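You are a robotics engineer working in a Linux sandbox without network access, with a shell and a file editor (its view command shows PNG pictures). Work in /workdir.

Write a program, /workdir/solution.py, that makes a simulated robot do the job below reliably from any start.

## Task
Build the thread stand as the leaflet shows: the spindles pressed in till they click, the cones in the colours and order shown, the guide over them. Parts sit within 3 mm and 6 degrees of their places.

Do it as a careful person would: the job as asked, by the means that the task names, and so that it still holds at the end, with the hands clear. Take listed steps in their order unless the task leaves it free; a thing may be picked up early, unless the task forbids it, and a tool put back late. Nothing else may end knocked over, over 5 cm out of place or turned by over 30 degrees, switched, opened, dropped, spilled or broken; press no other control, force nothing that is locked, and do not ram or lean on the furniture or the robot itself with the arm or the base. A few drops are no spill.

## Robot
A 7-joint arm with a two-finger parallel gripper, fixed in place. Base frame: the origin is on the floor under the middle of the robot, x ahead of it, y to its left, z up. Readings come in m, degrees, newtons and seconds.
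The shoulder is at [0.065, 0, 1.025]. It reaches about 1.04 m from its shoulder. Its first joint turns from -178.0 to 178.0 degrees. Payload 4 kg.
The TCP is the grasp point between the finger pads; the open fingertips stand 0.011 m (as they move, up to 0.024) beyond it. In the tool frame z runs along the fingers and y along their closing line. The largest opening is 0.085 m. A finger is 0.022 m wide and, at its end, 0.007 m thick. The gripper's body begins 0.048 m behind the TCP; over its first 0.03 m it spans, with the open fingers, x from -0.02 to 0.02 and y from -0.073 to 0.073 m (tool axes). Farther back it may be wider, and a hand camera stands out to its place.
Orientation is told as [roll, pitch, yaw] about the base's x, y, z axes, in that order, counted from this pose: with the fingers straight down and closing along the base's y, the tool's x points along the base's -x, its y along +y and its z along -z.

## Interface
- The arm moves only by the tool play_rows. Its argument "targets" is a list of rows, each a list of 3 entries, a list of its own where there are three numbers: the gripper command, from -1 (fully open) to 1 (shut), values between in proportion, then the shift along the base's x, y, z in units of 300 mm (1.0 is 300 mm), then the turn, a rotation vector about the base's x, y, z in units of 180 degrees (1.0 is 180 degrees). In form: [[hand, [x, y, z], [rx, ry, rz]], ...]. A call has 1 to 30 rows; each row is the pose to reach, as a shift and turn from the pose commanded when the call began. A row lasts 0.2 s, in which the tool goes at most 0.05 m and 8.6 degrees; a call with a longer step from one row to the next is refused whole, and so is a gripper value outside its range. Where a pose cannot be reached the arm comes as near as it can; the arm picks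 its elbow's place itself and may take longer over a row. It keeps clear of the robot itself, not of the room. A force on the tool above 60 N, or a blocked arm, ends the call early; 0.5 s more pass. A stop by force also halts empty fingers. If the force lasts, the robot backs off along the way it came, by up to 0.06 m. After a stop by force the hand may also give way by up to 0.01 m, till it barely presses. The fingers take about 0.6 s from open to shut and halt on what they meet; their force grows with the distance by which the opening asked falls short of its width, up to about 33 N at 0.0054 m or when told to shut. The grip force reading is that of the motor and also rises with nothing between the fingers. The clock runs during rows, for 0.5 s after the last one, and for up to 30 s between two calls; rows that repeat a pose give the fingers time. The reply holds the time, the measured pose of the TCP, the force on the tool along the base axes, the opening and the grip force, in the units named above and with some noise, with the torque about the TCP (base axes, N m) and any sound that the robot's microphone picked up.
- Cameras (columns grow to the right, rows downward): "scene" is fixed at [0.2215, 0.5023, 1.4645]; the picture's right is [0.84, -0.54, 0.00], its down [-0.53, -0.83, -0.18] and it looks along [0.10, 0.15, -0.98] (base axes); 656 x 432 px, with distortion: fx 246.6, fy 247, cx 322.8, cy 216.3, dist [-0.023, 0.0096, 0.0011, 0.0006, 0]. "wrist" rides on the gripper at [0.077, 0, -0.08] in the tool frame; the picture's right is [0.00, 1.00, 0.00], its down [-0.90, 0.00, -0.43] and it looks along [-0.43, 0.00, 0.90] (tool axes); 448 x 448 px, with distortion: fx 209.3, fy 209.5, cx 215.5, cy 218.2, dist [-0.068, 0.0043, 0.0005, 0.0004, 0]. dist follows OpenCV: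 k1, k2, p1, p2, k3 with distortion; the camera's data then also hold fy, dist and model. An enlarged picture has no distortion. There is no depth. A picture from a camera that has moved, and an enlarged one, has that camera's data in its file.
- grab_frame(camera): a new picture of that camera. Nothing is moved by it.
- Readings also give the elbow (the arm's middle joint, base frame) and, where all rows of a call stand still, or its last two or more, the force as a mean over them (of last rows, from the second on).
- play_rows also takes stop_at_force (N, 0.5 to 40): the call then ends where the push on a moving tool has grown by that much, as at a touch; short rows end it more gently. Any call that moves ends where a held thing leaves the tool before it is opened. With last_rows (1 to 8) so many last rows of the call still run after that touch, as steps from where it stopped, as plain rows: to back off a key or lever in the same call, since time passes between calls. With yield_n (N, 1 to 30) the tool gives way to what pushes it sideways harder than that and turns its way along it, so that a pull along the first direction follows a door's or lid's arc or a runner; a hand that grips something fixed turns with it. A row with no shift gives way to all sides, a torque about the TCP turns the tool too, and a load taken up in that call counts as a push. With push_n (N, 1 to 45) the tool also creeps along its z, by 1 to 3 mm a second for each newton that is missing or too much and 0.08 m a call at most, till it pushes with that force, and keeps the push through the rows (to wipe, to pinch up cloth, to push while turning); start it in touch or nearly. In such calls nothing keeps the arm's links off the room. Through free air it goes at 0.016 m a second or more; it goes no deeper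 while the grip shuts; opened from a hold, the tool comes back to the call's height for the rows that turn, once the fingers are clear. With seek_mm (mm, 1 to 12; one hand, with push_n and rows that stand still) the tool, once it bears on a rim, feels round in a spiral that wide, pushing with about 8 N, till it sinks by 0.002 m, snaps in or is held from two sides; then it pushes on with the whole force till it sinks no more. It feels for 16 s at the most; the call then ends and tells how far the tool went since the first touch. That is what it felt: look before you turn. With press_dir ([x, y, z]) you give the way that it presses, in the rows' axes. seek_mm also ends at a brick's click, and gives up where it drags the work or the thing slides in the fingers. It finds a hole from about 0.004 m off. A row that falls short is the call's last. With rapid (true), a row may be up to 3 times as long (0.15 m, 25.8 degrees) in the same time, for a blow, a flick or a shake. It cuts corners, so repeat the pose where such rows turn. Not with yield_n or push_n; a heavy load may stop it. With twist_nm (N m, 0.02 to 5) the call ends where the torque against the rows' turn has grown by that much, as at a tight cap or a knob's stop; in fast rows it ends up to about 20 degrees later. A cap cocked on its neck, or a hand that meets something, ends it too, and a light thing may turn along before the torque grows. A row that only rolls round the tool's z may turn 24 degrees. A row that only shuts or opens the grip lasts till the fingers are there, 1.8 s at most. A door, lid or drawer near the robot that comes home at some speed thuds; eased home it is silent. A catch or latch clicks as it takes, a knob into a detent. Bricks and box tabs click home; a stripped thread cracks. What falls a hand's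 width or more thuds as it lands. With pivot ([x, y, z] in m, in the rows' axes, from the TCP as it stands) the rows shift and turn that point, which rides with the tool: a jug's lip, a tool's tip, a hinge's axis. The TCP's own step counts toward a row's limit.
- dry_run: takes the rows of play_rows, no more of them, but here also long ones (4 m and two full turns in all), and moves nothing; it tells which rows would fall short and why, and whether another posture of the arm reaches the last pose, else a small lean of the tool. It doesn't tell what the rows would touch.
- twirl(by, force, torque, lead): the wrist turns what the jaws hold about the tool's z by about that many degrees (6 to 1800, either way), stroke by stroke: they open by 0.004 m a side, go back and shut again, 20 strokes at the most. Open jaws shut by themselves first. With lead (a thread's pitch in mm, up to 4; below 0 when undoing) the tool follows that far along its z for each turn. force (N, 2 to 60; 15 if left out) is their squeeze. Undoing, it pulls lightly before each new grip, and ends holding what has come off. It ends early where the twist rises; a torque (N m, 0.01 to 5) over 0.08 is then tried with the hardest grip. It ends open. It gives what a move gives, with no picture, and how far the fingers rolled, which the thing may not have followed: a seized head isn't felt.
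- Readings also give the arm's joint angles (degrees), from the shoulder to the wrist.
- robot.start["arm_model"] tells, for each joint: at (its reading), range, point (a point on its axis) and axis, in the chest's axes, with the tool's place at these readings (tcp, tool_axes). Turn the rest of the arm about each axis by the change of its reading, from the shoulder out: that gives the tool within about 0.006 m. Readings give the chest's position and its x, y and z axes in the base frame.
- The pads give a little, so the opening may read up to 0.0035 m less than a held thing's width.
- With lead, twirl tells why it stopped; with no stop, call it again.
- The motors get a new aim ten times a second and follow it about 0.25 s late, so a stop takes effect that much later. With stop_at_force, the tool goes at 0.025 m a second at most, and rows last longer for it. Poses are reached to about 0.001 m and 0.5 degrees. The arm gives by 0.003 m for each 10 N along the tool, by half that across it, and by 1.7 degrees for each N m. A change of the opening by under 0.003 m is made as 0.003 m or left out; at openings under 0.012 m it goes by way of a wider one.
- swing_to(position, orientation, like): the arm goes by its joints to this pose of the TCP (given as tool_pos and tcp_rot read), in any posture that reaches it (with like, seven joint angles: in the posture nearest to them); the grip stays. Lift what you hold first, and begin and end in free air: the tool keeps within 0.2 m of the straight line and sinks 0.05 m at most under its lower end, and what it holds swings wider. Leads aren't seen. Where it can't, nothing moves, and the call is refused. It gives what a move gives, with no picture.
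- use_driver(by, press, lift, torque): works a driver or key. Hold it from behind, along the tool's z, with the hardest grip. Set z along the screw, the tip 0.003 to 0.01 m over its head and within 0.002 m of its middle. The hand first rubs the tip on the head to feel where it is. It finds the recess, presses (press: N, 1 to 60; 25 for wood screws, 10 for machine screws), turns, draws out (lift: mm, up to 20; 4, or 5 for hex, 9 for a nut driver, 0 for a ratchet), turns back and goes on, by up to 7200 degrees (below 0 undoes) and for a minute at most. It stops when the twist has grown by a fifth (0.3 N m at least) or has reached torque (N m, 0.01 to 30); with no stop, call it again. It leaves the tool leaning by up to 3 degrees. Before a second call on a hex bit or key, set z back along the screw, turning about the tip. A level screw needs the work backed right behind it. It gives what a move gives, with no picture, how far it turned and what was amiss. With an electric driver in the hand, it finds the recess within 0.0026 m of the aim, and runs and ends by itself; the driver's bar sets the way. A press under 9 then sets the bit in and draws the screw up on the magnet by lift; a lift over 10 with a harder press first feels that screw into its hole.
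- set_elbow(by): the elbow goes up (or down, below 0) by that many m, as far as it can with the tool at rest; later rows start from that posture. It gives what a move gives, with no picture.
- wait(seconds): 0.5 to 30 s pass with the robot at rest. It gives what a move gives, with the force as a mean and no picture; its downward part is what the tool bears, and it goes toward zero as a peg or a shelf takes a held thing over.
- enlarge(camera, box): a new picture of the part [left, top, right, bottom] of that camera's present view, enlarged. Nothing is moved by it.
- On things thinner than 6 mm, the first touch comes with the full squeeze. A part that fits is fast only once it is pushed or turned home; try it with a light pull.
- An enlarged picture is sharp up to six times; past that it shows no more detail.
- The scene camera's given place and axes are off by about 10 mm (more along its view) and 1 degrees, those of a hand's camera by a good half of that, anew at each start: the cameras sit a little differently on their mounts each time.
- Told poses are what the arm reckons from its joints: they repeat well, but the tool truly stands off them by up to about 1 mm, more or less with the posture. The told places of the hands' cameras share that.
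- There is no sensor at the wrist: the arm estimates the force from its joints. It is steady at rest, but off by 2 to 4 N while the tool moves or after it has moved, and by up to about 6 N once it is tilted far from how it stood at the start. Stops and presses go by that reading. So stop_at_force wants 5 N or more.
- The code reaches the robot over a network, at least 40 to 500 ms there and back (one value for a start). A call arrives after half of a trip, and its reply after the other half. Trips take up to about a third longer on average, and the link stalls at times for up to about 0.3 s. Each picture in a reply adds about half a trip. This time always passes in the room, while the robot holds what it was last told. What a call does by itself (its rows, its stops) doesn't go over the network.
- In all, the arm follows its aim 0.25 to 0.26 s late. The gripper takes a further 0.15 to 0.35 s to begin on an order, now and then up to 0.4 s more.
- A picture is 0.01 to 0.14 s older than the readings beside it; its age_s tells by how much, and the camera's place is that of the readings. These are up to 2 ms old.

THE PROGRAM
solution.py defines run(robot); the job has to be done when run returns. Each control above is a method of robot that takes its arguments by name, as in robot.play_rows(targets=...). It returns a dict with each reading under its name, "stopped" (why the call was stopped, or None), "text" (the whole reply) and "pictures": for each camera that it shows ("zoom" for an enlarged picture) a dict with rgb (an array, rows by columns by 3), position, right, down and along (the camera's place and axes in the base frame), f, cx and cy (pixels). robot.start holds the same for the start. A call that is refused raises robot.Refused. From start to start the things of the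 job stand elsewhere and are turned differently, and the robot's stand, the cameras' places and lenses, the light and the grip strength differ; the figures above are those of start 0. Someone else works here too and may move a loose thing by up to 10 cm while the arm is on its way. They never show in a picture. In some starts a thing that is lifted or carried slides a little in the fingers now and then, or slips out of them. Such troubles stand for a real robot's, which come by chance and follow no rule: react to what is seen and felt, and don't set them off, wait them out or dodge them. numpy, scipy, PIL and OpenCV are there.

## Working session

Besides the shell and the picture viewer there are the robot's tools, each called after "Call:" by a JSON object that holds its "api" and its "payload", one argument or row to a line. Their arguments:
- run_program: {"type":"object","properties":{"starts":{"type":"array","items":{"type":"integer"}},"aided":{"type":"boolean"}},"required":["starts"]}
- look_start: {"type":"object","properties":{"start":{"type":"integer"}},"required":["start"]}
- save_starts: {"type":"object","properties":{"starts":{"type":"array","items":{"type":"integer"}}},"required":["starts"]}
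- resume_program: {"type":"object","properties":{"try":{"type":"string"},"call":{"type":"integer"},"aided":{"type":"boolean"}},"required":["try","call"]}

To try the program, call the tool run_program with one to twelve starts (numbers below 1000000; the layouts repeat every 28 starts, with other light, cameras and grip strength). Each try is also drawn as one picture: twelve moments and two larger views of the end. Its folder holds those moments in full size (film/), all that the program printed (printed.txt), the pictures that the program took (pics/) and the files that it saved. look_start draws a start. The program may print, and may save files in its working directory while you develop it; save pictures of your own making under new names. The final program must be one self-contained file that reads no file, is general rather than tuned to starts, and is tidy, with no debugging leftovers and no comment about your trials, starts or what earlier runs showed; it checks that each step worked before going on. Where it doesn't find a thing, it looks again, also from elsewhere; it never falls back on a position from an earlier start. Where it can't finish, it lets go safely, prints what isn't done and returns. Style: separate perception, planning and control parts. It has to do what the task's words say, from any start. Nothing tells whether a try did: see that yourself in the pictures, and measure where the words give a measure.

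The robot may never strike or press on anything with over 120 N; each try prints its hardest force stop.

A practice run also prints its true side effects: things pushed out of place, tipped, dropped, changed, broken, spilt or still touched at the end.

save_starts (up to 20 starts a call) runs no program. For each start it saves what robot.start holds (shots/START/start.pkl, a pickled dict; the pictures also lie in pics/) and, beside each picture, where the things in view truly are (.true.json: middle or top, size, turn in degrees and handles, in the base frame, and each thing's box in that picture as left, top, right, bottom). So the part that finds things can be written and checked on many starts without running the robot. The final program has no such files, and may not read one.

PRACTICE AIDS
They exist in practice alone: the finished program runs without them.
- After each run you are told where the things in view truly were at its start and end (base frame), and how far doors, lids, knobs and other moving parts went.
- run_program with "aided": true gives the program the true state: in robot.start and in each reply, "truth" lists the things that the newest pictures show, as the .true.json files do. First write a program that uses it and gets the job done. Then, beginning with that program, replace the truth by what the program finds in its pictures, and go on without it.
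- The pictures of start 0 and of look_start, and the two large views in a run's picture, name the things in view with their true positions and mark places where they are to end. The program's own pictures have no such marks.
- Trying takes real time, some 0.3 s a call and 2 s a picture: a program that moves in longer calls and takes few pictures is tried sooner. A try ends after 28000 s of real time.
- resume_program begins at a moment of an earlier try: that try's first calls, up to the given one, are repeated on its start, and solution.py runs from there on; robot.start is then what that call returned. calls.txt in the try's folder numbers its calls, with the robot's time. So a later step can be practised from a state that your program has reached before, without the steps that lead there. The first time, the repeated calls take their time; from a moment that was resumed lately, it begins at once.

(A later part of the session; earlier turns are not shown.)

```bash
cd /workdir && wc -l src/*.py harness.py && cat src/a_geometry.py src/b_kit.py
```

```text
   241 src/a_geometry.py
   226 src/b_kit.py
   291 src/c_vision.py
   278 src/d_search.py
   428 src/e_planning.py
   262 src/f_control.py
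   387 src/g_job.py
    50 harness.py
  2163 total
"""Builds the thread stand of the leaflet: spindles, cone holders, cones, mast and guide.

The file has five parts: geometry and the shapes of the kit, perception, planning, control, and the job.
Lengths are in metres and poses are 4 x 4 matrices in the robot's base frame unless a name says otherwise.
"""
import copy
import itertools
from collections import Counter
from dataclasses import dataclass, field
from functools import cached_property, lru_cache

import cv2
import numpy as np
from scipy.spatial.transform import Rotation

# ======================================================================================================
# Geometry
# ======================================================================================================

MM = 0.001
DEG = np.pi / 180
EX, EY, UP = np.eye(3)


def unit(v):
    return v / np.maximum(np.linalg.norm(v, axis=-1, keepdims=True), 1e-12)


def turn(rotvec):
    rotvec = np.array(rotvec, float)
    return Rotation.from_rotvec(rotvec.reshape(-1, 3)).as_matrix().reshape(rotvec.shape + (3,))


def turn_between(a, b):
    """Rotation vector, in base axes, that takes the orientation of pose a to that of pose b."""
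    return Rotation.from_matrix(b[..., :3, :3] @ np.swapaxes(a[..., :3, :3], -1, -2)).as_rotvec()


def angle_between(a, b):
    return np.arccos(np.clip(np.sum(unit(a) * unit(b), axis=-1), -1, 1))


def pose(place=(0, 0, 0), axes=np.eye(3)):
    place, axes = np.asarray(place, float), np.asarray(axes, float)
    out = np.zeros(np.broadcast_shapes(place.shape[:-1], axes.shape[:-2]) + (4, 4))
    out[..., :3, :3], out[..., :3, 3], out[..., 3, 3] = axes, place, 1
    return out


def inverse(frame):
    back = np.swapaxes(frame[..., :3, :3], -1, -2)
    return pose(-(back @ frame[..., :3, 3:])[..., 0], back)


def apply(frame, points):
    """Points of a frame (or of a stack of frames) in the outer axes."""
    points = np.asarray(points, float)
    if points.ndim == 1:
        return frame[..., :3, :3] @ points + frame[..., :3, 3]
    return points @ np.swapaxes(frame[..., :3, :3], -1, -2) + frame[..., None, :3, 3]


def shifted(frame, by):
    return pose(frame[..., :3, 3] + by, frame[..., :3, :3])


def raised(frame, by):
    """The frame moved along its own z."""
    return shifted(frame, by * frame[..., :3, 2])


def nudge(step):
    """Pose of a small step: three shifts, then a rotation vector."""
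    return pose(step[..., :3], turn(step[..., 3:]))


def step_of(frame):
    return np.r_[frame[:3, 3], Rotation.from_matrix(frame[:3, :3]).as_rotvec()]


def axes_from(z, x_hint):
    """Right-handed axes with the given z, and x as near to the hint as can be."""
    z = unit(np.asarray(z, float))
    y = unit(np.cross(z, x_hint))
    return np.stack([np.cross(y, z), y, np.broadcast_to(z, y.shape)], axis=-1)


def heading(angle):
    return np.stack([np.cos(angle), np.sin(angle), np.zeros_like(angle)], axis=-1)


def turn_about_z(angle):
    return pose(axes=turn(np.multiply.outer(angle, UP)))


class Box:
    """Convex piece given by its limits along x, y and z of a frame, in millimetres."""

    def __init__(self, xs, ys, zs, frame=np.eye(4)):
        low, high = np.array([xs, ys, zs], float).T * MM
        self.half = (high - low) / 2
        self.centre, self.axes = apply(frame, (low + high) / 2), frame[:3, :3]
        self.corners = apply(frame, list(itertools.product(*zip(low, high))))
        normals = np.vstack([self.axes.T, -self.axes.T])
        self.planes = np.c_[normals, -np.tile(self.half, 2) - normals @ self.centre]

    def lines(self, _eye):
        return [(self.corners[i], self.corners[i | bit]) for i in range(8) for bit in (1, 2, 4) if not i & bit]

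    def distance(self, points):
        return outside(np.abs((points - self.centre) @ self.axes) - self.half)

    def balls(self):
        radius = self.half.min()
        rows = [np.linspace(-h + radius, h - radius, int(np.ceil(h / radius - 0.3))) for h in self.half]
        centres = np.array(list(itertools.product(*rows))) @ self.axes.T + self.centre
        return np.vstack([np.c_[centres, np.full(len(centres), radius)], np.c_[self.corners, np.zeros(8)]])


class Frustum:
    """Convex piece of revolution about z, from (height, radius) to (height, radius), in millimetres."""

    def __init__(self, foot, head):
        (self.z0, self.r0), (self.z1, self.r1) = np.array([foot, head], float) * MM
        self.slope = (self.r1 - self.r0) / (self.z1 - self.z0)
        around = heading(np.arange(20) * np.pi / 10)
        self.corners = np.vstack([around * self.r0 + UP * self.z0, around * self.r1 + UP * self.z1])
        sides = np.c_[around - UP * self.slope, np.full(20, self.slope * self.z0 - self.r0)]
        self.planes = np.vstack([sides / np.hypot(1, self.slope), [0, 0, 1, -self.z1], [0, 0, -1, self.z0]])

    def radius_at(self, z):
        return self.r0 + self.slope * (z - self.z0)

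    def lines(self, eye):
        """The two straight lines of the outline as seen from the eye."""
        ratio = self.radius_at(eye[2]) / max(np.hypot(eye[0], eye[1]), 1e-9)
        if abs(ratio) >= 1:
            return []
        sides = heading(np.arctan2(eye[1], eye[0]) + np.arccos(ratio) * np.array([1, -1]))
        return [(side * self.r0 + UP * self.z0, side * self.r1 + UP * self.z1) for side in sides]

    def distance(self, points):
        z = points[..., 2]
        side = np.hypot(points[..., 0], points[..., 1]) - self.radius_at(np.clip(z, self.z0, self.z1))
        return outside(np.stack([side / np.hypot(1, self.slope), np.maximum(self.z0 - z, z - self.z1)], axis=-1))

    def balls(self):
        low, high = self.z0 + self.r0, self.z1 - self.r1
        z = np.linspace(low, high, int((high - low) / self.r1) + 2) if high > low else np.r_[self.z0 + self.z1] / 2
        core = z[:, None] * UP
        rims = self.corners[::2] if self.r0 > 5 * MM else self.corners[::5]
        return np.vstack([np.c_[core, -self.distance(core)], np.c_[rims, np.zeros(len(rims))]])


def outside(excess):
    """Signed distance from the amounts by which points exceed limits that are square to each other."""
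    return np.linalg.norm(np.maximum(excess, 0), axis=-1) + np.minimum(excess.max(-1), 0)


class Shape:
    """A union of convex pieces, with the edges by which it is recognised.

    outlined: pieces whose straight edges count; rings: circles about z (x, y, z, radius, in mm);
    loops: closed chains of straight edges (mm).
    """
    SAMPLES = 36

    def __init__(self, pieces, outlined=(), rings=(), loops=()):
        self.pieces, self.outlined = pieces, outlined
        self.rings = np.array(rings, float).reshape(-1, 1, 4) * MM
        loops = [np.array(loop, float) * MM for loop in loops]
        self.segments = [pair for loop in loops for pair in zip(loop, np.roll(loop, -1, axis=0))]
        self.corners = np.vstack([piece.corners for piece in pieces])
        self.low, self.high = self.corners.min(0), self.corners.max(0)
        self.middle = (self.low + self.high) / 2
        self.radius = np.linalg.norm(self.corners - self.middle, axis=1).max()

    @cached_property
    def balls(self):
        """Balls (x, y, z, radius) that stand in for the shape when it is tested against others."""
        return np.vstack([piece.balls() for piece in self.pieces])

    def distance(self, points):
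        return np.min([piece.distance(points) for piece in self.pieces], axis=0)

    def travel(self, start, end):
        """The farthest that a point of the shape moves between two poses."""
        return np.linalg.norm(apply(end - start, self.corners), axis=1).max()

    def hides(self, eye, points, margin):
        """Which points lie behind the shape, grown by the margin, as seen from the eye (shape's frame)."""
        rays = (points - eye).T
        hidden = np.zeros(len(points), bool)
        for piece in self.pieces:
            gap = piece.planes[:, :3] @ eye + piece.planes[:, 3] - margin
            rate = piece.planes[:, :3] @ rays
            with np.errstate(divide="ignore", invalid="ignore"):
                at = -gap[:, None] / rate
            enter, leave = np.where(rate < 0, at, 0).max(0), np.where(rate >= 0, at, 1).min(0)
            hidden |= (0 < enter) & (enter < np.minimum(leave, 1))
        return hidden

    def edges(self, eye):
        """Points and directions along each edge (edges by samples by 3), as seen from the eye (shape's frame)."""
        ends = np.reshape(self.segments + [line for piece in self.outlined for line in piece.lines(eye)], (-1, 2, 3))
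        start, span = ends[:, :1], ends[:, 1:] - ends[:, :1]
        around = heading(np.arange(self.SAMPLES) * 2 * np.pi / self.SAMPLES)
        straight = start + span * np.linspace(0.07, 0.93, self.SAMPLES)[:, None]
        round_ = self.rings[..., :3] + self.rings[..., 3:] * around
        ways = [np.broadcast_to(unit(span), straight.shape), np.broadcast_to(np.cross(UP, around), round_.shape)]
        return np.concatenate([straight, round_]), np.concatenate(ways)


def clearance(balls, frames, bodies, enough=30 * MM):
    """For each frame, the least distance of its balls from the bodies (capped at `enough`)."""
    points = apply(frames, balls[:, :3])
    least = np.full(points.shape[:-1], enough)
    radii = np.broadcast_to(balls[:, 3], least.shape)
    flat = points.reshape(-1, 3)
    low, high, reach = flat.min(0), flat.max(0), enough + balls[:, 3].max()
    for shape, frame in bodies:
        corners = apply(frame, shape.corners)
        if (corners.min(0) > high + reach).any() or (corners.max(0) < low - reach).any():
            continue
        near = ((points > corners.min(0) - (enough + radii)[..., None])
                & (points < corners.max(0) + (enough + radii)[..., None])).all(-1)
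        if near.any():
            least[near] = np.minimum(least[near], shape.distance(apply(inverse(frame), points[near])) - radii[near])
    return least.min(-1)


def lathe(profile):
    return [Frustum(a, b) for a, b in zip(profile, profile[1:]) if b[0] > a[0]]


def rectangle(xs, ys, z):
    return [(xs[0], ys[0], z), (xs[1], ys[0], z), (xs[1], ys[1], z), (xs[0], ys[1], z)]


def square(half, z, y=0):
    return rectangle((-half, half), (y - half, y + half), z)
from a_geometry import *  # LINK

# ------------------------------------------------------------------------------------------------------
# The kit, its board and the hand (figures in millimetres)
# ------------------------------------------------------------------------------------------------------

# The base's frame: origin under its middle, x along the row of holes, y toward the socket.
HOLES = [(x, -15) for x in (-111, -37, 37, 111)]
SOCKET_Y = 38.4
BASE_TOP = 18
BASE_PLATE = Box((-155, 155), (-55, 55), (0, BASE_TOP))
BASE = Shape([BASE_PLATE, Box((-11.3, 11.3), (SOCKET_Y - 11.3, SOCKET_Y + 11.3), (BASE_TOP, 46))],
             rings=[(x, y, BASE_TOP, 4.5) for x, y in HOLES],
             loops=[rectangle((-155, 155), (-55, 55), BASE_TOP), square(11.3, 45, SOCKET_Y), square(7.3, 46, SOCKET_Y)])

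# The job board and what is fixed on it, in the frame of the base that it carries.
BOARD = Box((-340, 340), (-218, 62), (-10, 0))
RACK = Box((173, 327), (15, 39), (0, 22))
RACK_HOLES = [(185.2 + 43 * k, 27, 0) for k in range(4)]
RESTS = ([Box((x - 6, x + 6), (-108, -76), (0, 8)) for x in (-80, 80)] + [Box((-5, 5), (-147, -137), (0, 6))]
         + [Box((x - 7, x + 7), (-204, -187), (0, 26)) for x in (-75, 75)])
FITTINGS = Shape([RACK, *RESTS])
JOB_BOARD = Shape([BOARD, RACK, *RESTS])
TABLE = Box((-390, 390), (-235, 282), (-40, -10))
TABLE_AND_BEYOND = Shape([Box((-520, 520), (-330, 420), (-60, -10))])
HEADROOM = Shape([Box((-450, 450), (-240, 330), (-10, 290))])

# The leaflet's frame: origin in the middle of its lower edge, y toward its back.
LEAFLET_FACE = pose(axes=turn(EX * 60 * DEG))
LEAFLET = Shape([Box((-210, 210), (0, 299), (-5, 0), LEAFLET_FACE), Box((-210, 210), (0, 193), (-6, 0)),
                 Box((-150, 150), (95, 170), (0, 160))],
                loops=[apply(LEAFLET_FACE, rectangle((-210, 210), (0, 299), 0))])
PICTURED_CONES = [(22, 63, 0), (39, 58, 0), (56, 53, 0), (74, 47, 0)]   # on its face, in the finished stand's picture

SPINDLE = Shape(lathe([(0, 3), (1, 4), (109, 4), (110, 3)]), outlined=lathe([(1, 4), (109, 4)]),
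                rings=[(0, 0, 110, 3), (0, 0, 109, 4), (0, 0, 1, 4), (0, 0, 0, 3)])
HOLDER = Shape(lathe([(0, 29.9), (4, 29.9), (4, 16.4), (25, 16.4), (40, 12)]),
               outlined=lathe([(4, 16.4), (25, 16.4), (40, 12)]),
               rings=[(0, 0, 0, 29.9), (0, 0, 4, 29.9), (0, 0, 40, 12), (0, 0, 40, 4.35), (0, 0, 0, 4.35)])
CONE = Shape(lathe([(0, 20), (6, 20), (6, 24), (10.5, 27.8), (98, 17.3), (102, 13.6), (102, 12.3), (110, 11.6)]),
             outlined=lathe([(10.5, 27.8), (98, 17.3)]),
             rings=[(0, 0, 110, 11.6), (0, 0, 110, 8.65), (0, 0, 10.5, 27.8), (0, 0, 0, 20), (0, 0, 0, 17)])
MAST = Shape([Box((-6, 6), (-6, 6), (1, 239)), Box((-5, 5), (-5, 5), (0, 240))],
             outlined=[Box((-6, 6), (-6, 6), (1, 239))], loops=[square(5, 0), square(5, 240)])
GUIDE_PIECES = [Box((-10.3, 10.3), (-10.3, 10.3), (0, 28)), Box((-6, 6), (-46, -10), (20, 28)),
                Box((-125, 125), (-61.3, -45.3), (20, 28))]
GUIDE = Shape(GUIDE_PIECES, outlined=GUIDE_PIECES, rings=[(x, -53.3, 28.4, r) for x, _ in HOLES for r in (5.6, 2.8)])


def fingertip(width):
    """How far the fingertips stand beyond the TCP at this opening (both in mm)."""
    return np.sqrt(57.5 ** 2 - (width / 2 - 5.7) ** 2) - 33


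@lru_cache(maxsize=None)
def hand_shape(width):
    """The gripper, its camera and the wrist in the tool's frame, at an opening in whole millimetres."""
    def link(start, end, half_width, thickness):
        start, end = np.r_[0, start], np.r_[0, end]
        frame = pose(start * MM, axes_from(end - start, EX))
        ends = (-thickness / 2, np.linalg.norm(end - start) + thickness / 2)
        return Box((-half_width, half_width), (-thickness / 2, thickness / 2), ends, frame)

    tip = fingertip(width)
    knuckle = np.array([width / 2 + 7.5, tip - 44.5])
    swing = 33.3 * DEG - np.arcsin((knuckle[0] - 13.2) / 57.5)
    crank = np.array([30.6, -83.5]) + 31.7 * np.array([np.cos(swing), np.sin(swing)])
    heel = knuckle + (18, -6.5)
    pieces = [Box((-19, 19), (-28, 28), (-62, -48)), Box((-20, 20), (-40, 40), (-80, -60)),
              Box((64, 102), (-15, 15), (-110, -74)), Box((-59, 80), (-16, 16), (-121, -90)),
              Box((-59, -30), (-16, 16), (-108, -78)),
              Box((20, 75), (-46, 46), (-172, -138)), *lathe([(-310, 47), (-135, 47), (-135, 39), (-78, 39)])]
    for side in ((1, 1), (-1, 1)):
        pieces += [Box((-11, 11), sorted([side[0] * width / 2, side[0] * (width / 2 + 7.5)]), (tip - 37.5, tip)),
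                   link((knuckle + (1, 25)) * side, (knuckle + (2, 2)) * side, 12, 12),
                   link((knuckle + (5, 11)) * side, heel * side, 13.5, 13),
                   link(heel * side, crank * side, 13.5, 13),
                   link(np.multiply((13.2, -77.5), side), knuckle * side, 19.5, 13),
                   link(np.multiply((30.6, -83.5), side), crank * side, 12, 16)]
    return Shape(pieces)


@dataclass(eq=False)
class Kind:
    """What all parts of one sort have in common. Their z points up when they are in place."""
    name: str
    shape: Shape
    turns: int              # how many turns about z look alike (0: all of them)
    reversible: bool        # whether either end may be the lower one
    rests: tuple            # tilts about x (degrees) at which it may be found
    parks: tuple            # those at which it can be put down on a flat top
    holds: tuple            # height and width (mm) at which the fingers may take it, each with a demerit
    bites: tuple            # how far the fingertips may pass its axis when they come from the side, mm
    tilt: float             # best angle between the fingers' way and its axis, degrees
    detail: float           # finest pixel that helps to measure it, mm
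    fine: bool = True       # whether it takes enlarged pictures to handle it
    clicks: bool = False    # whether it has to be pressed till it clicks


SPINDLES = Kind("spindle", SPINDLE, turns=0, reversible=True, rests=(0, 90), parks=(90,),
                holds=((98, 8, 0),), bites=(20, 2.6), tilt=18, detail=0.12, clicks=True)
HOLDERS = Kind("cone holder", HOLDER, turns=0, reversible=False, rests=(0, 14, 116, 180), parks=(0, 116),
               holds=((22, 33, 0),), bites=(20, 10), tilt=28, detail=0.25)
CONES = Kind("cone", CONE, turns=0, reversible=False, rests=(0, 97), parks=(0, 97),
             holds=((80, 41, 0), (62, 45, 0.7), (42, 50, 1.5), (22, 54, 2.5)), bites=(20, 9), tilt=20, detail=0.6,
             fine=False)
MASTS = Kind("mast", MAST, turns=4, reversible=True, rests=(90,), parks=(90,),
             holds=((140, 12, 0), (152, 12, 0.1), (164, 12, 0.4), (125, 12, 0.4)), bites=(10.5, 4.3), tilt=58, detail=0.2)
GUIDES = Kind("guide", GUIDE, turns=1, reversible=False, rests=(0, 21.4, 180), parks=(21.4, 180),
              holds=((18, 21, 0),), bites=(20, 9), tilt=20, detail=0.3)

CONE_COLOURS = ("red", "yellow", "green", "blue", "white")
KIT = [(MASTS, "white"), (GUIDES, "teal"), *[(HOLDERS, "black")] * 4, *((CONES, colour) for colour in CONE_COLOURS),
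       *[(SPINDLES, "steel")] * 4]


@dataclass(eq=False)
class Part:
    kind: Kind
    colour: str
    pose: np.ndarray

    @property
    def middle(self):
        return apply(self.pose, self.kind.shape.middle)


@dataclass(eq=False)
class Seat:
    """A place for a part, relative to the base or to the part that carries it.

    entry: the part's travel from meeting its counterpart, at the seat's mouth, to sitting home.
    """
    kind: Kind
    colour: str
    offset: np.ndarray
    entry: float
    carrier: "Seat" = None
    part: Part = None
    pressed: bool = False   # whether a part that clicks has been pressed home

    @property
    def name(self):
        return f"{self.colour} {self.kind.name}"

    @property
    def done(self):
        return self.part is not None and (self.pressed or not self.kind.clicks)

    def takes(self, part):
        return (self.kind, self.colour) == (part.kind, part.colour)


def stand_seats(cone_colours):
    """All seats in the order of the leaflet's steps; the colours are those of the cones from left to right."""
    spindles = [Seat(SPINDLES, "steel", pose(np.array([x, y, 5]) * MM), 13 * MM) for x, y in HOLES]
    holders = [Seat(HOLDERS, "black", pose(UP * 13 * MM), 97 * MM, spindle) for spindle in spindles]
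    cones = [Seat(CONES, colour, pose(UP * 17 * MM), 93 * MM, spindle) for spindle, colour in zip(spindles, cone_colours)]
    mast = Seat(MASTS, "white", pose(np.array([0, SOCKET_Y, BASE_TOP]) * MM), 28 * MM)
    return spindles + holders + cones + [mast, Seat(GUIDES, "teal", pose(UP * 220 * MM), 20 * MM, mast)]


@dataclass
class World:
    """What is known of the things on the table. The table's frame is where the base was at first."""
    table: np.ndarray
    base: np.ndarray
    leaflet: np.ndarray = None
    parts: list = field(default_factory=list)
    seats: list = field(default_factory=list)

    def fixtures(self):
        return [(TABLE_AND_BEYOND, self.table), (JOB_BOARD, self.base), (BASE, self.base)]

    def things(self, *without):
        """The leaflet and the parts, as (shape, pose)."""
        leaflet = [] if self.leaflet is None else [(LEAFLET, self.leaflet)]
        return leaflet + [(part.kind.shape, part.pose) for part in self.parts if part not in without]

    def bodies(self, *without):
        return self.fixtures() + self.things(*without)

    def unknown(self):
        """The room that is left for things that haven't been surveyed yet, as (shape, pose)."""
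        return [] if self.seats else [(HEADROOM, shifted(self.table, -UP * 160 * MM * (self.leaflet is not None)))]

    def loose(self):
        return [part for part in self.parts if all(seat.part is not part for seat in self.seats)]

    def next_seats(self):
        """The empty seats of the leaflet's first step that isn't done."""
        empty = [seat for seat in self.seats if seat.part is None]
        return [seat for seat in empty if seat.kind is empty[0].kind]

    def move_base(self, frame):
        for seat in self.seats:
            if seat.part is not None:
                seat.part.pose = frame @ inverse(self.base) @ seat.part.pose
        self.base = frame

    def wants(self, part):
        """Whether the stand has an empty seat for such a part."""
        return any(seat.part is None and seat.takes(part) for seat in self.seats)

    def place_of(self, seat):
        """A part's pose in a seat; on a carrier that leans, upright under the carrier's top."""
        if seat.carrier is None:
            return self.base @ seat.offset
        mouth = raised(seat.carrier.part.pose @ seat.offset, seat.entry)
        return pose(mouth[:3, 3] - UP * seat.entry, axes_from(UP, mouth[:3, 0]))

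    def mouth_of(self, seat):
        return self.place_of(seat)[:3, 3] + UP * seat.entry

    def missing(self):
        """The parts of the kit whose place is unknown, as (kind, colour)."""
        return list((Counter(KIT) - Counter((part.kind, part.colour) for part in self.parts)).elements())

    def floor(self, points):
        """The height of the table, the board or the base under points."""
        heights = np.zeros(points.shape[:-1])
        for box, frame in ((TABLE, self.table), (BOARD, self.base), (BASE_PLATE, self.base)):
            local = apply(inverse(frame), points) - box.centre
            over = (np.abs(local) < box.half)[..., :2].all(-1) | (box is TABLE)
            heights[over] = frame[2, 3] + box.centre[2] + box.half[2]
        return heights
```

```bash
cd /workdir && cat src/e_planning.py
```

```text
from d_search import *  # LINK

# ======================================================================================================
# Planning
# ======================================================================================================

DOWNWARD = np.diag([1.0, -1.0, -1.0])    # tool axes with the fingers down and the camera toward +x
ROW_SHIFT, ROW_TURN = 46 * MM, 8 * DEG   # longest step of a row
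HOVER = 70 * MM                          # how far the hand stands back along its fingers to look at a part
LIFT = 45 * MM                           # straight rise after taking a part, and height of arrival over its place
GAP = 12 * MM                            # room kept in transit
CRUISE = 125 * MM                        # least height over the board in transit: above any loose part
OPEN_TO_LEAVE = 13                       # opening beyond a part's width, mm
# Ways to come at a part: opening beyond its width and offset along the closing line (mm), and a demerit.
CENTRED = ((20, 0, 0), (13, 0, 0.6), (7, 0, 1.1))
OFF_CENTRE = ((25, 9, 1.0), (25, -9, 1.0))
POLE = np.array([-0.072, 0.15])          # the upright on the robot's stand, which the elbow has to keep away from


class Kinematics:
    """The arm's joints, after the model that the robot gives."""

    def __init__(self, start):
        model = start["arm_model"]
        chest = pose(start["chest position"], np.transpose(start["chest axes"]))
        self.zero, self.limits = np.radians(model["at"]), np.radians(model["range"])
        self.limits[3, 0] += 10 * DEG
        self.points, self.axes = apply(chest, model["point"]), unit(np.array(model["axis"]) @ chest[:3, :3].T)
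        self.tool = chest @ pose(model["tcp"], np.transpose(model["tool_axes"]))
        self.shoulder = self.points[1]
        self.upper, self.fore, self.hand = np.linalg.norm(
            np.diff([*self.points[1::2], self.tool[:3, 3]], axis=0), axis=1)

    def forward(self, joints):
        """The tool's pose, and a point and the direction of each joint's axis."""
        turns = turn(self.axes * (joints - self.zero)[:, None])
        steps = pose(self.points - (turns @ self.points[..., None])[..., 0], turns)
        links = np.array(list(itertools.accumulate(steps, np.matmul)))
        points, axes = (links[:, :3, :3] @ np.stack([self.points, self.axes])[..., None])[..., 0]
        return links[-1] @ self.tool, points + links[:, :3, 3], axes

    def toward(self, joints, target):
        """The least change of the joints that brings the tool to a nearby target, to first order."""
        tool, points, axes = self.forward(joints)
        rates = np.c_[np.cross(axes, tool[:3, 3] - points), 0.3 * axes].T
        error = np.r_[target[:3, 3] - tool[:3, 3], 0.3 * turn_between(tool, target)]
        return rates.T @ np.linalg.solve(rates @ rates.T + 1e-5 * np.eye(6), error)

    def follow(self, joints, tools):
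        """The joints along closely spaced tool poses; None if they come near a limit or have to swerve."""
        path, least = [], np.minimum(self.freedom(joints) - 0.1, 1)
        for tool in tools:
            step = self.toward(joints, tool)
            joints = joints + step
            joints = joints + self.toward(joints, tool)
            if (self.freedom(joints) < least).any() or np.abs(step).max() > 28 * DEG:
                return None
            path.append(joints)

    def freedom(self, joints):
        """How far each joint is from its limits and the upper arm from the pole; 1 is just enough."""
        upper_arm = np.linspace(self.shoulder, self.forward(joints)[1][3], 6)
        from_pole = np.linalg.norm(upper_arm[:, :2] - POLE, axis=1).min()
        from_limits = np.minimum(joints - self.limits[:, 0], self.limits[:, 1] - joints)
        return np.r_[from_limits / (6 * DEG), (from_pole - 115 * MM) / (22 * MM)]

    def posture(self, tool):
        """Joints for a tool pose with the elbow high and swung away from the pole."""
        way = tool[:3, 3] - self.shoulder
        joints = np.r_[np.arctan2(way[1], way[0]) - 40 * DEG, np.radians([24, -52, 90, 20, 60, 0])]
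        path = self.follow(joints, self.sweep([self.forward(joints)[0], tool]))
        return None if path is None else path[-1]

    def links(self, joints):
        """Balls (x, y, z, radius) along the forearm and the upper arm's lower end."""
        points = self.forward(joints)[1]
        return np.c_[points[3] + (points[5] - points[3]) * np.linspace(0, 1, 6)[:, None], np.full(6, 60 * MM)]

    def bearing(self, tools):
        """Tool poses as place, lean of the fingers from straight down (x, y), and the camera's heading, unwrapped
        such that a blend of two bearings never rolls the camera past the robot, where the last joint ends."""
        way = tools[..., :3, 2]
        lean = unit(np.cross(-UP, way)) * angle_between(-UP, way)[..., None]
        front = (turn(-lean) @ tools[..., :3, :1])[..., 0]
        out = tools[..., :3, 3] - self.shoulder
        outward = np.arctan2(out[..., 1], out[..., 0])
        roll = (np.arctan2(front[..., 1], front[..., 0]) - outward + np.pi) % (2 * np.pi) - np.pi
        return np.concatenate([tools[..., :3, 3], lean[..., :2], (outward + roll)[..., None]], axis=-1), roll

    def sweep(self, stops, eased=False, pace=1.0):
        """Tool poses, a row apart, through the given ones (the first left out); eased ones start and end gently."""
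        poses = []
        for a, b in itertools.pairwise(self.bearing(np.array(stops))[0]):
            rows = max(np.linalg.norm((b - a)[:3]) / (ROW_SHIFT * pace), np.linalg.norm((b - a)[3:]) / ROW_TURN)
            count = int(np.ceil(1.5 * rows + 0.6 if eased else rows + 1e-6))
            shares = np.arange(1, count + 1)[:, None] / count
            mix = a + (b - a) * (shares ** 2 * (3 - 2 * shares) if eased else shares)
            poses.append(pose(mix[:, :3], turn(mix[:, 3:] * (1, 1, 0)) @ turn(mix[:, 3:] * UP) @ DOWNWARD))
        return np.concatenate(poses)

    def strain(self, tools):
        """How awkward tool poses are for the arm: about 0 at ease, 1 and more near its limits, infinite beyond."""
        ray = tools[..., :3, 3] - self.hand * tools[..., :3, 2] - self.shoulder
        reach = np.linalg.norm(ray, axis=-1)
        dip = np.arccos(np.clip((self.fore ** 2 + reach ** 2 - self.upper ** 2) / (2 * self.fore * reach), -1, 1))
        forearm = (turn(unit(np.cross(UP, ray)) * dip[..., None]) @ ray[..., None])[..., 0]
        bend, roll = angle_between(forearm, tools[..., :3, 2]), np.abs(self.bearing(tools)[1])
        full = self.upper + self.fore
        shares = np.stack([(reach - 0.88 * full) / (0.105 * full), (0.40 - reach) / 0.12, (bend / DEG - 80) / 30,
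                           (0.30 - np.hypot(ray[..., 0], ray[..., 1])) / 0.14, (roll / DEG - 60) / 108])
        cost = 1.5 * (np.maximum(shares, 0) ** 2).sum(0) + np.maximum(1 - bend / (25 * DEG), 0) + 0.1 * roll
        return np.where(shares.max(0) < 1, cost, np.inf)


def lowest(balls, frames):
    """For each frame, the height of the lowest point of its balls."""
    return (apply(frames, balls[:, :3])[..., 2] - balls[:, 3]).min(-1)


@dataclass
class Load:
    """What moves with the tool: the hand at an opening (mm), and perhaps a part at a pose in the tool's frame."""
    width: float
    part: Part = None
    held: np.ndarray = None

    @property
    def balls(self):
        balls = hand_shape(int(round(self.width))).balls
        if self.part is None:
            return balls
        carried = self.part.kind.shape.balls
        return np.vstack([balls, np.c_[apply(self.held, carried[:, :3]), carried[:, 3]]])


@dataclass
class Grip:
    """A way to hold a part: the tool's pose in the part's frame, the part's width there (mm), and a demerit."""
    tool: np.ndarray
    width: float
    cost: float = 0.0


@lru_cache(maxsize=None)
def grips_for(kind):
    """All grips in which nothing but the pads touches the part, the best first."""
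    grips = []
    tilts = kind.tilt + np.r_[-210:-20:12, -18:19:6, 28:140:10]
    for (height, width, demerit), tilt, bite in itertools.product(kind.holds, tilts * DEG, kind.bites):
        sine, cosine = max(abs(np.sin(tilt)), 1e-6), abs(np.cos(tilt))
        overlap = min(12, (bite - 11 * cosine) / sine)
        if abs(tilt) > 155 * DEG or bite < 8 * sine * cosine or overlap < -9 or (overlap == 12 and bite < 12):
            continue
        axes = turn(-EY * tilt) @ DOWNWARD
        cost = abs(tilt / DEG - kind.tilt) / 25 + (tilt < -10 * DEG) + demerit + 3 * (bite < max(kind.bites))
        for side in (90, 270) if kind.turns == 1 else (90,):
            tool = turn_about_z(side * DEG) @ raised(pose(UP * height * MM, axes), (overlap - fingertip(width)) * MM)
            if clearance(hand_shape(width + 4).balls, tool, [(kind.shape, np.eye(4))]) > 0.4 * MM:
                grips.append(Grip(tool, width, cost))
    return sorted(grips, key=lambda grip: grip.cost)


def likenesses(kind, either_end=False):
    """The turns in its own frame after which a part looks the same."""
    count = kind.turns or 24
    turns = turn_about_z(np.arange(count) * 2 * np.pi / count)
    if either_end and kind.reversible:
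        return np.concatenate([turns, pose(2 * kind.shape.middle, turn(EX * np.pi)) @ turns])
    return turns


@dataclass
class Transfer:
    """A way to bring a part to a seat: the grip, the opening to come with (mm), and the tool poses at both ends."""
    part: Part
    seat: Seat
    grip: Grip
    opening: float
    take: np.ndarray
    leave: np.ndarray
    cost: float

    @property
    def load(self):
        return Load(self.grip.width, self.part, inverse(self.grip.tool))


class Planner:
    """Chooses grips, viewpoints and ways for the arm among the known things."""

    def __init__(self, kinematics, world):
        self.arm, self.world = kinematics, world
        column, pole = Shape(lathe([(0, 130), (1085, 130)])), Shape(lathe([(0, 25), (2000, 25)]))
        self.robot_body = [(column, np.eye(4)), (pole, pose([*POLE, 0]))]

    def obstacles(self, *without):
        return self.world.bodies(*without) + self.world.unknown() + self.robot_body

    def hub(self):
        """A tool pose high over the table, and the arm's best posture there."""
        out = unit((apply(self.world.base, BOARD.centre) - self.arm.shoulder) * (1, 1, 0))
        place = (self.arm.shoulder + 0.48 * out) * (1, 1, 0) + UP * (self.world.base[2, 3] + 360 * MM)
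        tool = pose(place, axes_from(-UP, out))
        return tool, self.arm.posture(tool)

    def is_aloft(self, tool):
        """Whether the empty hand has room enough round it for a move by the joints."""
        return clearance(Load(85).balls, tool, self.world.bodies(), 2 * HOVER) > HOVER

    def route(self, joints, start, goal, load):
        """A free way from one tool pose to another, as its stops and the joints at its end; None if there is none."""
        bodies, balls = self.obstacles(load.part), load.balls
        at_ends = min(clearance(balls, np.array([start, goal]), bodies).min() - 1.5 * MM, GAP)
        far = np.linalg.norm((goal - start)[:2, 3]) > 80 * MM
        for stops in self.detours(start, goal, balls):
            sweeps = [self.arm.sweep(pair, pace=0.35) for pair in itertools.pairwise(stops)]
            level = np.concatenate(sweeps[1:-1] or sweeps)
            if far and lowest(balls, level).min() < self.world.base[2, 3] + CRUISE:
                continue
            if (clearance(balls, level, bodies).min() < (GAP if far else at_ends)
                    or clearance(balls, np.concatenate([sweeps[0], sweeps[-1]]), bodies).min() < at_ends):
                continue
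            path = self.follow(joints, stops)
            if path is not None:
                return stops[1:], path[-1]
        return None

    def detours(self, start, goal, balls):
        """Ways to try: straight, then up, across and down with the balls ever higher, with or without a bend."""
        yield [start, goal]
        middle = self.arm.sweep([start, goal], pace=0.2)
        tools = np.array([start, middle[len(middle) // 2], goal])
        bottoms = lowest(balls, tools)
        outward = unit((tools[1, :3, 3] - self.arm.shoulder) * (1, 1, 0)) * 110 * MM
        bends = (None, np.zeros(3), self.world.base[:3, 1] * -70 * MM, outward, -outward)
        for rise, k in sorted(itertools.product(np.r_[0:120:20, 120:330:40] * MM, range(len(bends))),
                              key=lambda way: way[0] + min(way[1], 2) * 35 * MM):
            over = shifted(tools, np.outer(bottoms[::2].max() + rise - bottoms, UP))
            stops = [start, over[0], *([shifted(over[1], bends[k])] if k else []), over[2], goal]
            if np.isfinite(self.arm.strain(np.array(stops[1:-1]))).all() or rise == 0:
                yield stops

    def follow(self, joints, stops):
        """The joints along straight moves through the stops, if the arm gets there with its links clear."""
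        path = self.arm.follow(joints, self.arm.sweep(stops))
        if path is None:
            return None
        links = np.vstack([self.arm.links(joints) for joints in path[::-2]])
        return path if clearance(links, np.eye(4), self.world.bodies() + self.world.unknown()) > GAP else None

    def viewpoints(self, aim, eye, roll, mount):
        """Tool poses, best first, from which the camera looks at a point from about the given place.

        roll: wished heading of the camera's side of the hand, counted from the way out from the robot.
        mount: the camera's pose in the tool's frame.
        """
        swerves = np.array(list(itertools.product(np.r_[-36:37:12] * DEG, repeat=2)))
        swerves, spins, scales = (np.array(a) for a in zip(*itertools.product(
            swerves, np.arange(18) * 20 * DEG, (1.0, 0.85, 1.15))))
        axes = axes_from(aim - eye, EX) @ turn(np.c_[swerves, 0 * spins]) @ turn(spins[:, None] * UP)
        places = aim - axes[..., 2] * np.linalg.norm(aim - eye) * scales[:, None]
        tools = pose(places, axes @ turn(EX * -13 * DEG)) @ inverse(mount)
        cost = (self.arm.strain(tools) + (swerves ** 2).sum(1) / (18 * DEG) ** 2 + 5 * np.abs(scales - 1)
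                + ((self.arm.bearing(tools)[1] - roll) / (40 * DEG)) ** 2)
        tools = tools[np.argsort(cost)[:min(200, np.isfinite(cost).sum())]]
        if not len(tools):
            return tools
        return tools[clearance(Load(85).balls, tools, self.obstacles()) > 1.5 * GAP]

    def sights(self, load, leave, seat, view_from):
        """Two tool poses, apart from each other and near the seat's mouth, that show it beside the held part."""
        mouth = self.world.mouth_of(seat) + heading(np.arange(8) * np.pi / 4) * 8 * MM
        back = unit((mouth.mean(0) - view_from(leave).eye) * (1, 1, 0))
        axes = np.array([np.cross(UP, back), back, UP]) * MM
        chosen = []
        for side in (1, -1):
            offsets = np.array(list(itertools.product(side * np.r_[20, 10, 0, 32], np.r_[0:61:12], (14, 28, 42))))
            tools = shifted(leave, UP * seat.entry + offsets @ axes)
            room = clearance(load.balls, tools, self.obstacles(load.part))
            cost = np.abs(offsets - (20 * side, 0, 0)) @ (1.5, 1, 0.7) + 1e3 * (room < 8 * MM)
            cost += 1e3 * np.isinf(self.arm.strain(tools))
            for k, tool in enumerate(tools):
                covers = [(load.part.kind.shape, tool @ load.held)]
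                cost[k] += 150 * (1 - view_from(tool).shows(mouth, covers).mean())
            chosen.append(tools[cost.argmin()] if cost.min() < 1e3 else shifted(leave, UP * (seat.entry + GAP)))
        return chosen

    def stances(self, tools, width, opening, lift, part):
        """A demerit for each tool pose at which to take or leave a part (infinite: impossible).

        The hand has to come and go along its fingers at the opening, and to rise by `lift` while it holds.
        """
        backed = np.stack([raised(tools, -back) for back in np.linspace(0, HOVER, 4)], axis=1)
        lifted = np.stack([shifted(tools, UP * lift * share) for share in (0, 0.15, 0.5, 1)], axis=1)
        cost = np.max([self.arm.strain(poses) for poses in (tools, backed[:, -1], lifted[:, -1])], axis=0)
        for bodies, wanted, weight in ((self.world.fixtures(), 4 * MM, 0.6),
                                       (self.world.things(part) + self.robot_body, 12 * MM, 5.0)):
            for hand, poses in ((Load(width + opening), backed), (Load(width), lifted)):
                left = np.flatnonzero(np.isfinite(cost))
                if len(left):
                    room = clearance(hand.balls, poses[left], bodies, wanted).min(1)
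                    tight = (1 - room / wanted) ** 2 + 10 * np.maximum(0.25 - room / wanted, 0)
                    cost[left] += np.where(room > 0.5 * MM, weight * tight, np.inf)
        return cost

    def takings(self, grip, part):
        """The best ways to take a part by a grip, as (demerit, tool pose, opening).

        A lying part may be taken off centre: the closing fingers then push it clear of its neighbours.
        """
        centred = part.pose @ likenesses(part.kind, either_end=True) @ grip.tool
        openings, offsets, demerits = np.transpose(CENTRED + OFF_CENTRE * bool(abs(part.pose[2, 2]) < 0.3))
        tools = centred @ pose(np.outer(offsets, EY) * MM)[:, None]
        costs = demerits[:, None] + [self.stances(poses, grip.width, opening, LIFT, part)
                                     for poses, opening in zip(tools, openings)]
        best = costs.argmin(0)
        return [(costs[best[k], k], tools[best[k], k], openings[best[k]])
                for k in np.argsort(costs.min(0))[:4] if np.isfinite(costs[best[k], k])]

    def leavings(self, grip, part, seat):
        """The best ways to leave a part, held by a grip, in a seat, as (demerit, tool pose)."""
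        tools = self.world.place_of(seat) @ likenesses(part.kind) @ grip.tool
        costs = self.stances(tools, grip.width, OPEN_TO_LEAVE, seat.entry + LIFT, part)
        return [(costs[k], tools[k]) for k in np.argsort(costs)[:6] if np.isfinite(costs[k])]

    def pressings(self, part):
        """Tool poses, the best first, at which the shut fingertips stand on the top of an upright part."""
        top = pose(UP * part.kind.shape.high[2])
        tips = [raised(top @ pose(axes=turn(-EY * tilt * DEG) @ DOWNWARD), -fingertip(0) * MM) for tilt in (0, 7, 14)]
        tools = part.pose @ likenesses(part.kind) @ np.array(tips)[:, None]
        costs = [self.stances(poses, 0, 0, 0, part) + k for k, poses in enumerate(tools)]
        return tools.reshape(-1, 4, 4)[np.argsort(np.ravel(costs))[:np.isfinite(costs).sum()]]

    def swing(self, start, goal):
        return np.linalg.norm(np.diff(self.arm.bearing(np.array([start, goal]))[0][:, 3:], axis=0))

    def transfers(self, parts, seats, slack=0.8):
        """Ways to bring any of the parts, which are of one kind, to a seat for its colour, the best first."""
        found = []
        for grip in grips_for(seats[0].kind):
            if len(found) > 30 and grip.cost > min(way.cost for way in found) + slack:
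                break
            leavings = {}
            for part in parts:
                for (take_cost, take, opening), seat in itertools.product(self.takings(grip, part), seats):
                    if not seat.takes(part):
                        continue
                    if seat not in leavings:
                        leavings[seat] = self.leavings(grip, part, seat)[:3]
                    found += [Transfer(part, seat, grip, opening, take, leave,
                                       grip.cost + take_cost + leave_cost + 0.15 * self.swing(take, leave))
                              for leave_cost, leave in leavings[seat]]
        return sorted(found, key=lambda way: way.cost)

    def parking(self, part, place):
        return Seat(part.kind, part.colour, inverse(self.world.base) @ place, entry=GAP)

    def parkings(self, part):
        """Free, level places on the board for a part, in each way that it can rest, as seats."""
        xs, ys = np.meshgrid(*(np.arange(low + 30 * MM, high, 25 * MM) for low, high in BOARD.corners[[0, -1], :2].T))
        spots = apply(self.world.base, np.c_[xs.ravel(), ys.ravel(), 0 * xs.ravel()])
        bodies = self.world.things(part) + [(FITTINGS, self.world.base), (BASE, self.world.base)]
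        shape, places = part.kind.shape, []
        for tilt in part.kind.parks:
            for yaw in np.arange(8 if tilt % 180 or part.kind.turns else 1) * 45 * DEG:
                frames = pose(spots) @ turn_about_z(yaw) @ rest_pattern(part.kind, tilt)[0]
                corners = apply(inverse(self.world.base) @ frames, shape.corners) - BOARD.centre
                inland = (BOARD.half - np.abs(corners))[..., :2].min((1, 2))
                room = np.minimum(clearance(shape.balls, frames, bodies, 80 * MM), 2 * inland + 10 * MM)
                for _ in range(2 if tilt % 180 else 5):
                    if room.max() > 12 * MM:
                        places.append(frames[room.argmax()])
                        room[np.linalg.norm(spots - spots[room.argmax()], axis=1) < 90 * MM] = 0
        return [self.parking(part, place) for place in places]

    def preparations(self, part, seats):
        """Ways to park a part, or a neighbour in its way, after which it is easier to seat; demerits count both."""
        wanted = [other for other in self.world.loose() if self.world.wants(other)]
        bodies = [(part.kind.shape, part.pose)]
        ways = []
        for mover in (other for other in wanted if clearance(other.kind.shape.balls, other.pose, bodies) < 25 * MM):
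            onward, resting = {}, mover.pose
            for way in self.transfers([mover], self.parkings(mover), slack=2.0):
                if way.seat not in onward and len(onward) < 14:
                    mover.pose = self.world.place_of(way.seat)
                    onward[way.seat] = min((then.cost for then in self.transfers([part], seats)), default=np.inf)
                    mover.pose = resting
                way.cost += onward.get(way.seat, np.inf)
                ways += [way] if np.isfinite(way.cost) else []
        return ways

    def options(self, parts, seats):
        """What to do next for the seats: direct transfers, and preparations where those are awkward; the best first."""
        ways = self.transfers(parts, seats)
        easy = [way for way in ways if way.cost < 7]
        yield from easy[:25]
        yield from sorted(ways[len(easy):] + self.preparations(parts[0], seats), key=lambda way: way.cost)[:60]

    def rehearse(self, joints, tool, way):
        """Whether the arm, from these joints, can carry out the whole of a transfer."""
        hover, lifted = raised(way.take, -HOVER), shifted(way.take, UP * LIFT)
        coming = self.route(joints, tool, hover, Load(way.grip.width + way.opening))
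        taking = coming and self.follow(coming[1], [hover, way.take, lifted])
        return taking is not None and self.delivers(taking[-1], lifted, way.leave, way.seat, way.load)

    def delivers(self, joints, tool, leave, seat, load):
        above = shifted(leave, UP * (seat.entry + LIFT))
        going = self.route(joints, tool, above, load)
        return going is not None and self.follow(going[1], [above, leave, raised(leave, -HOVER)]) is not None

    def delivery(self, joints, tool, load, seats):
        """The best seat for the held part that the arm can serve, and the tool's pose there; None if there is none."""
        grip = Grip(inverse(load.held), load.width)
        ways = [(cost + 1.5 * self.swing(tool, leave), seat, leave)
                for seat in seats for cost, leave in self.leavings(grip, load.part, seat)]
        for _, seat, leave in sorted(ways, key=lambda way: way[0])[:12]:
            if self.delivers(joints, tool, leave, seat, load):
                return seat, leave
        return None

    def aligned(self, tool, load, seat):
        """The tool pose, turned least from the given one, at which the held part sits in a seat."""
        place, now = self.world.place_of(seat), tool @ load.held
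        if seat.kind.turns:
            frames = place @ likenesses(seat.kind)
            return frames[np.linalg.norm(turn_between(now, frames), axis=1).argmin()] @ inverse(load.held)
        return pose(place[:3, 3], axes_from(place[:3, 2], now[:3, 0])) @ inverse(load.held)
```

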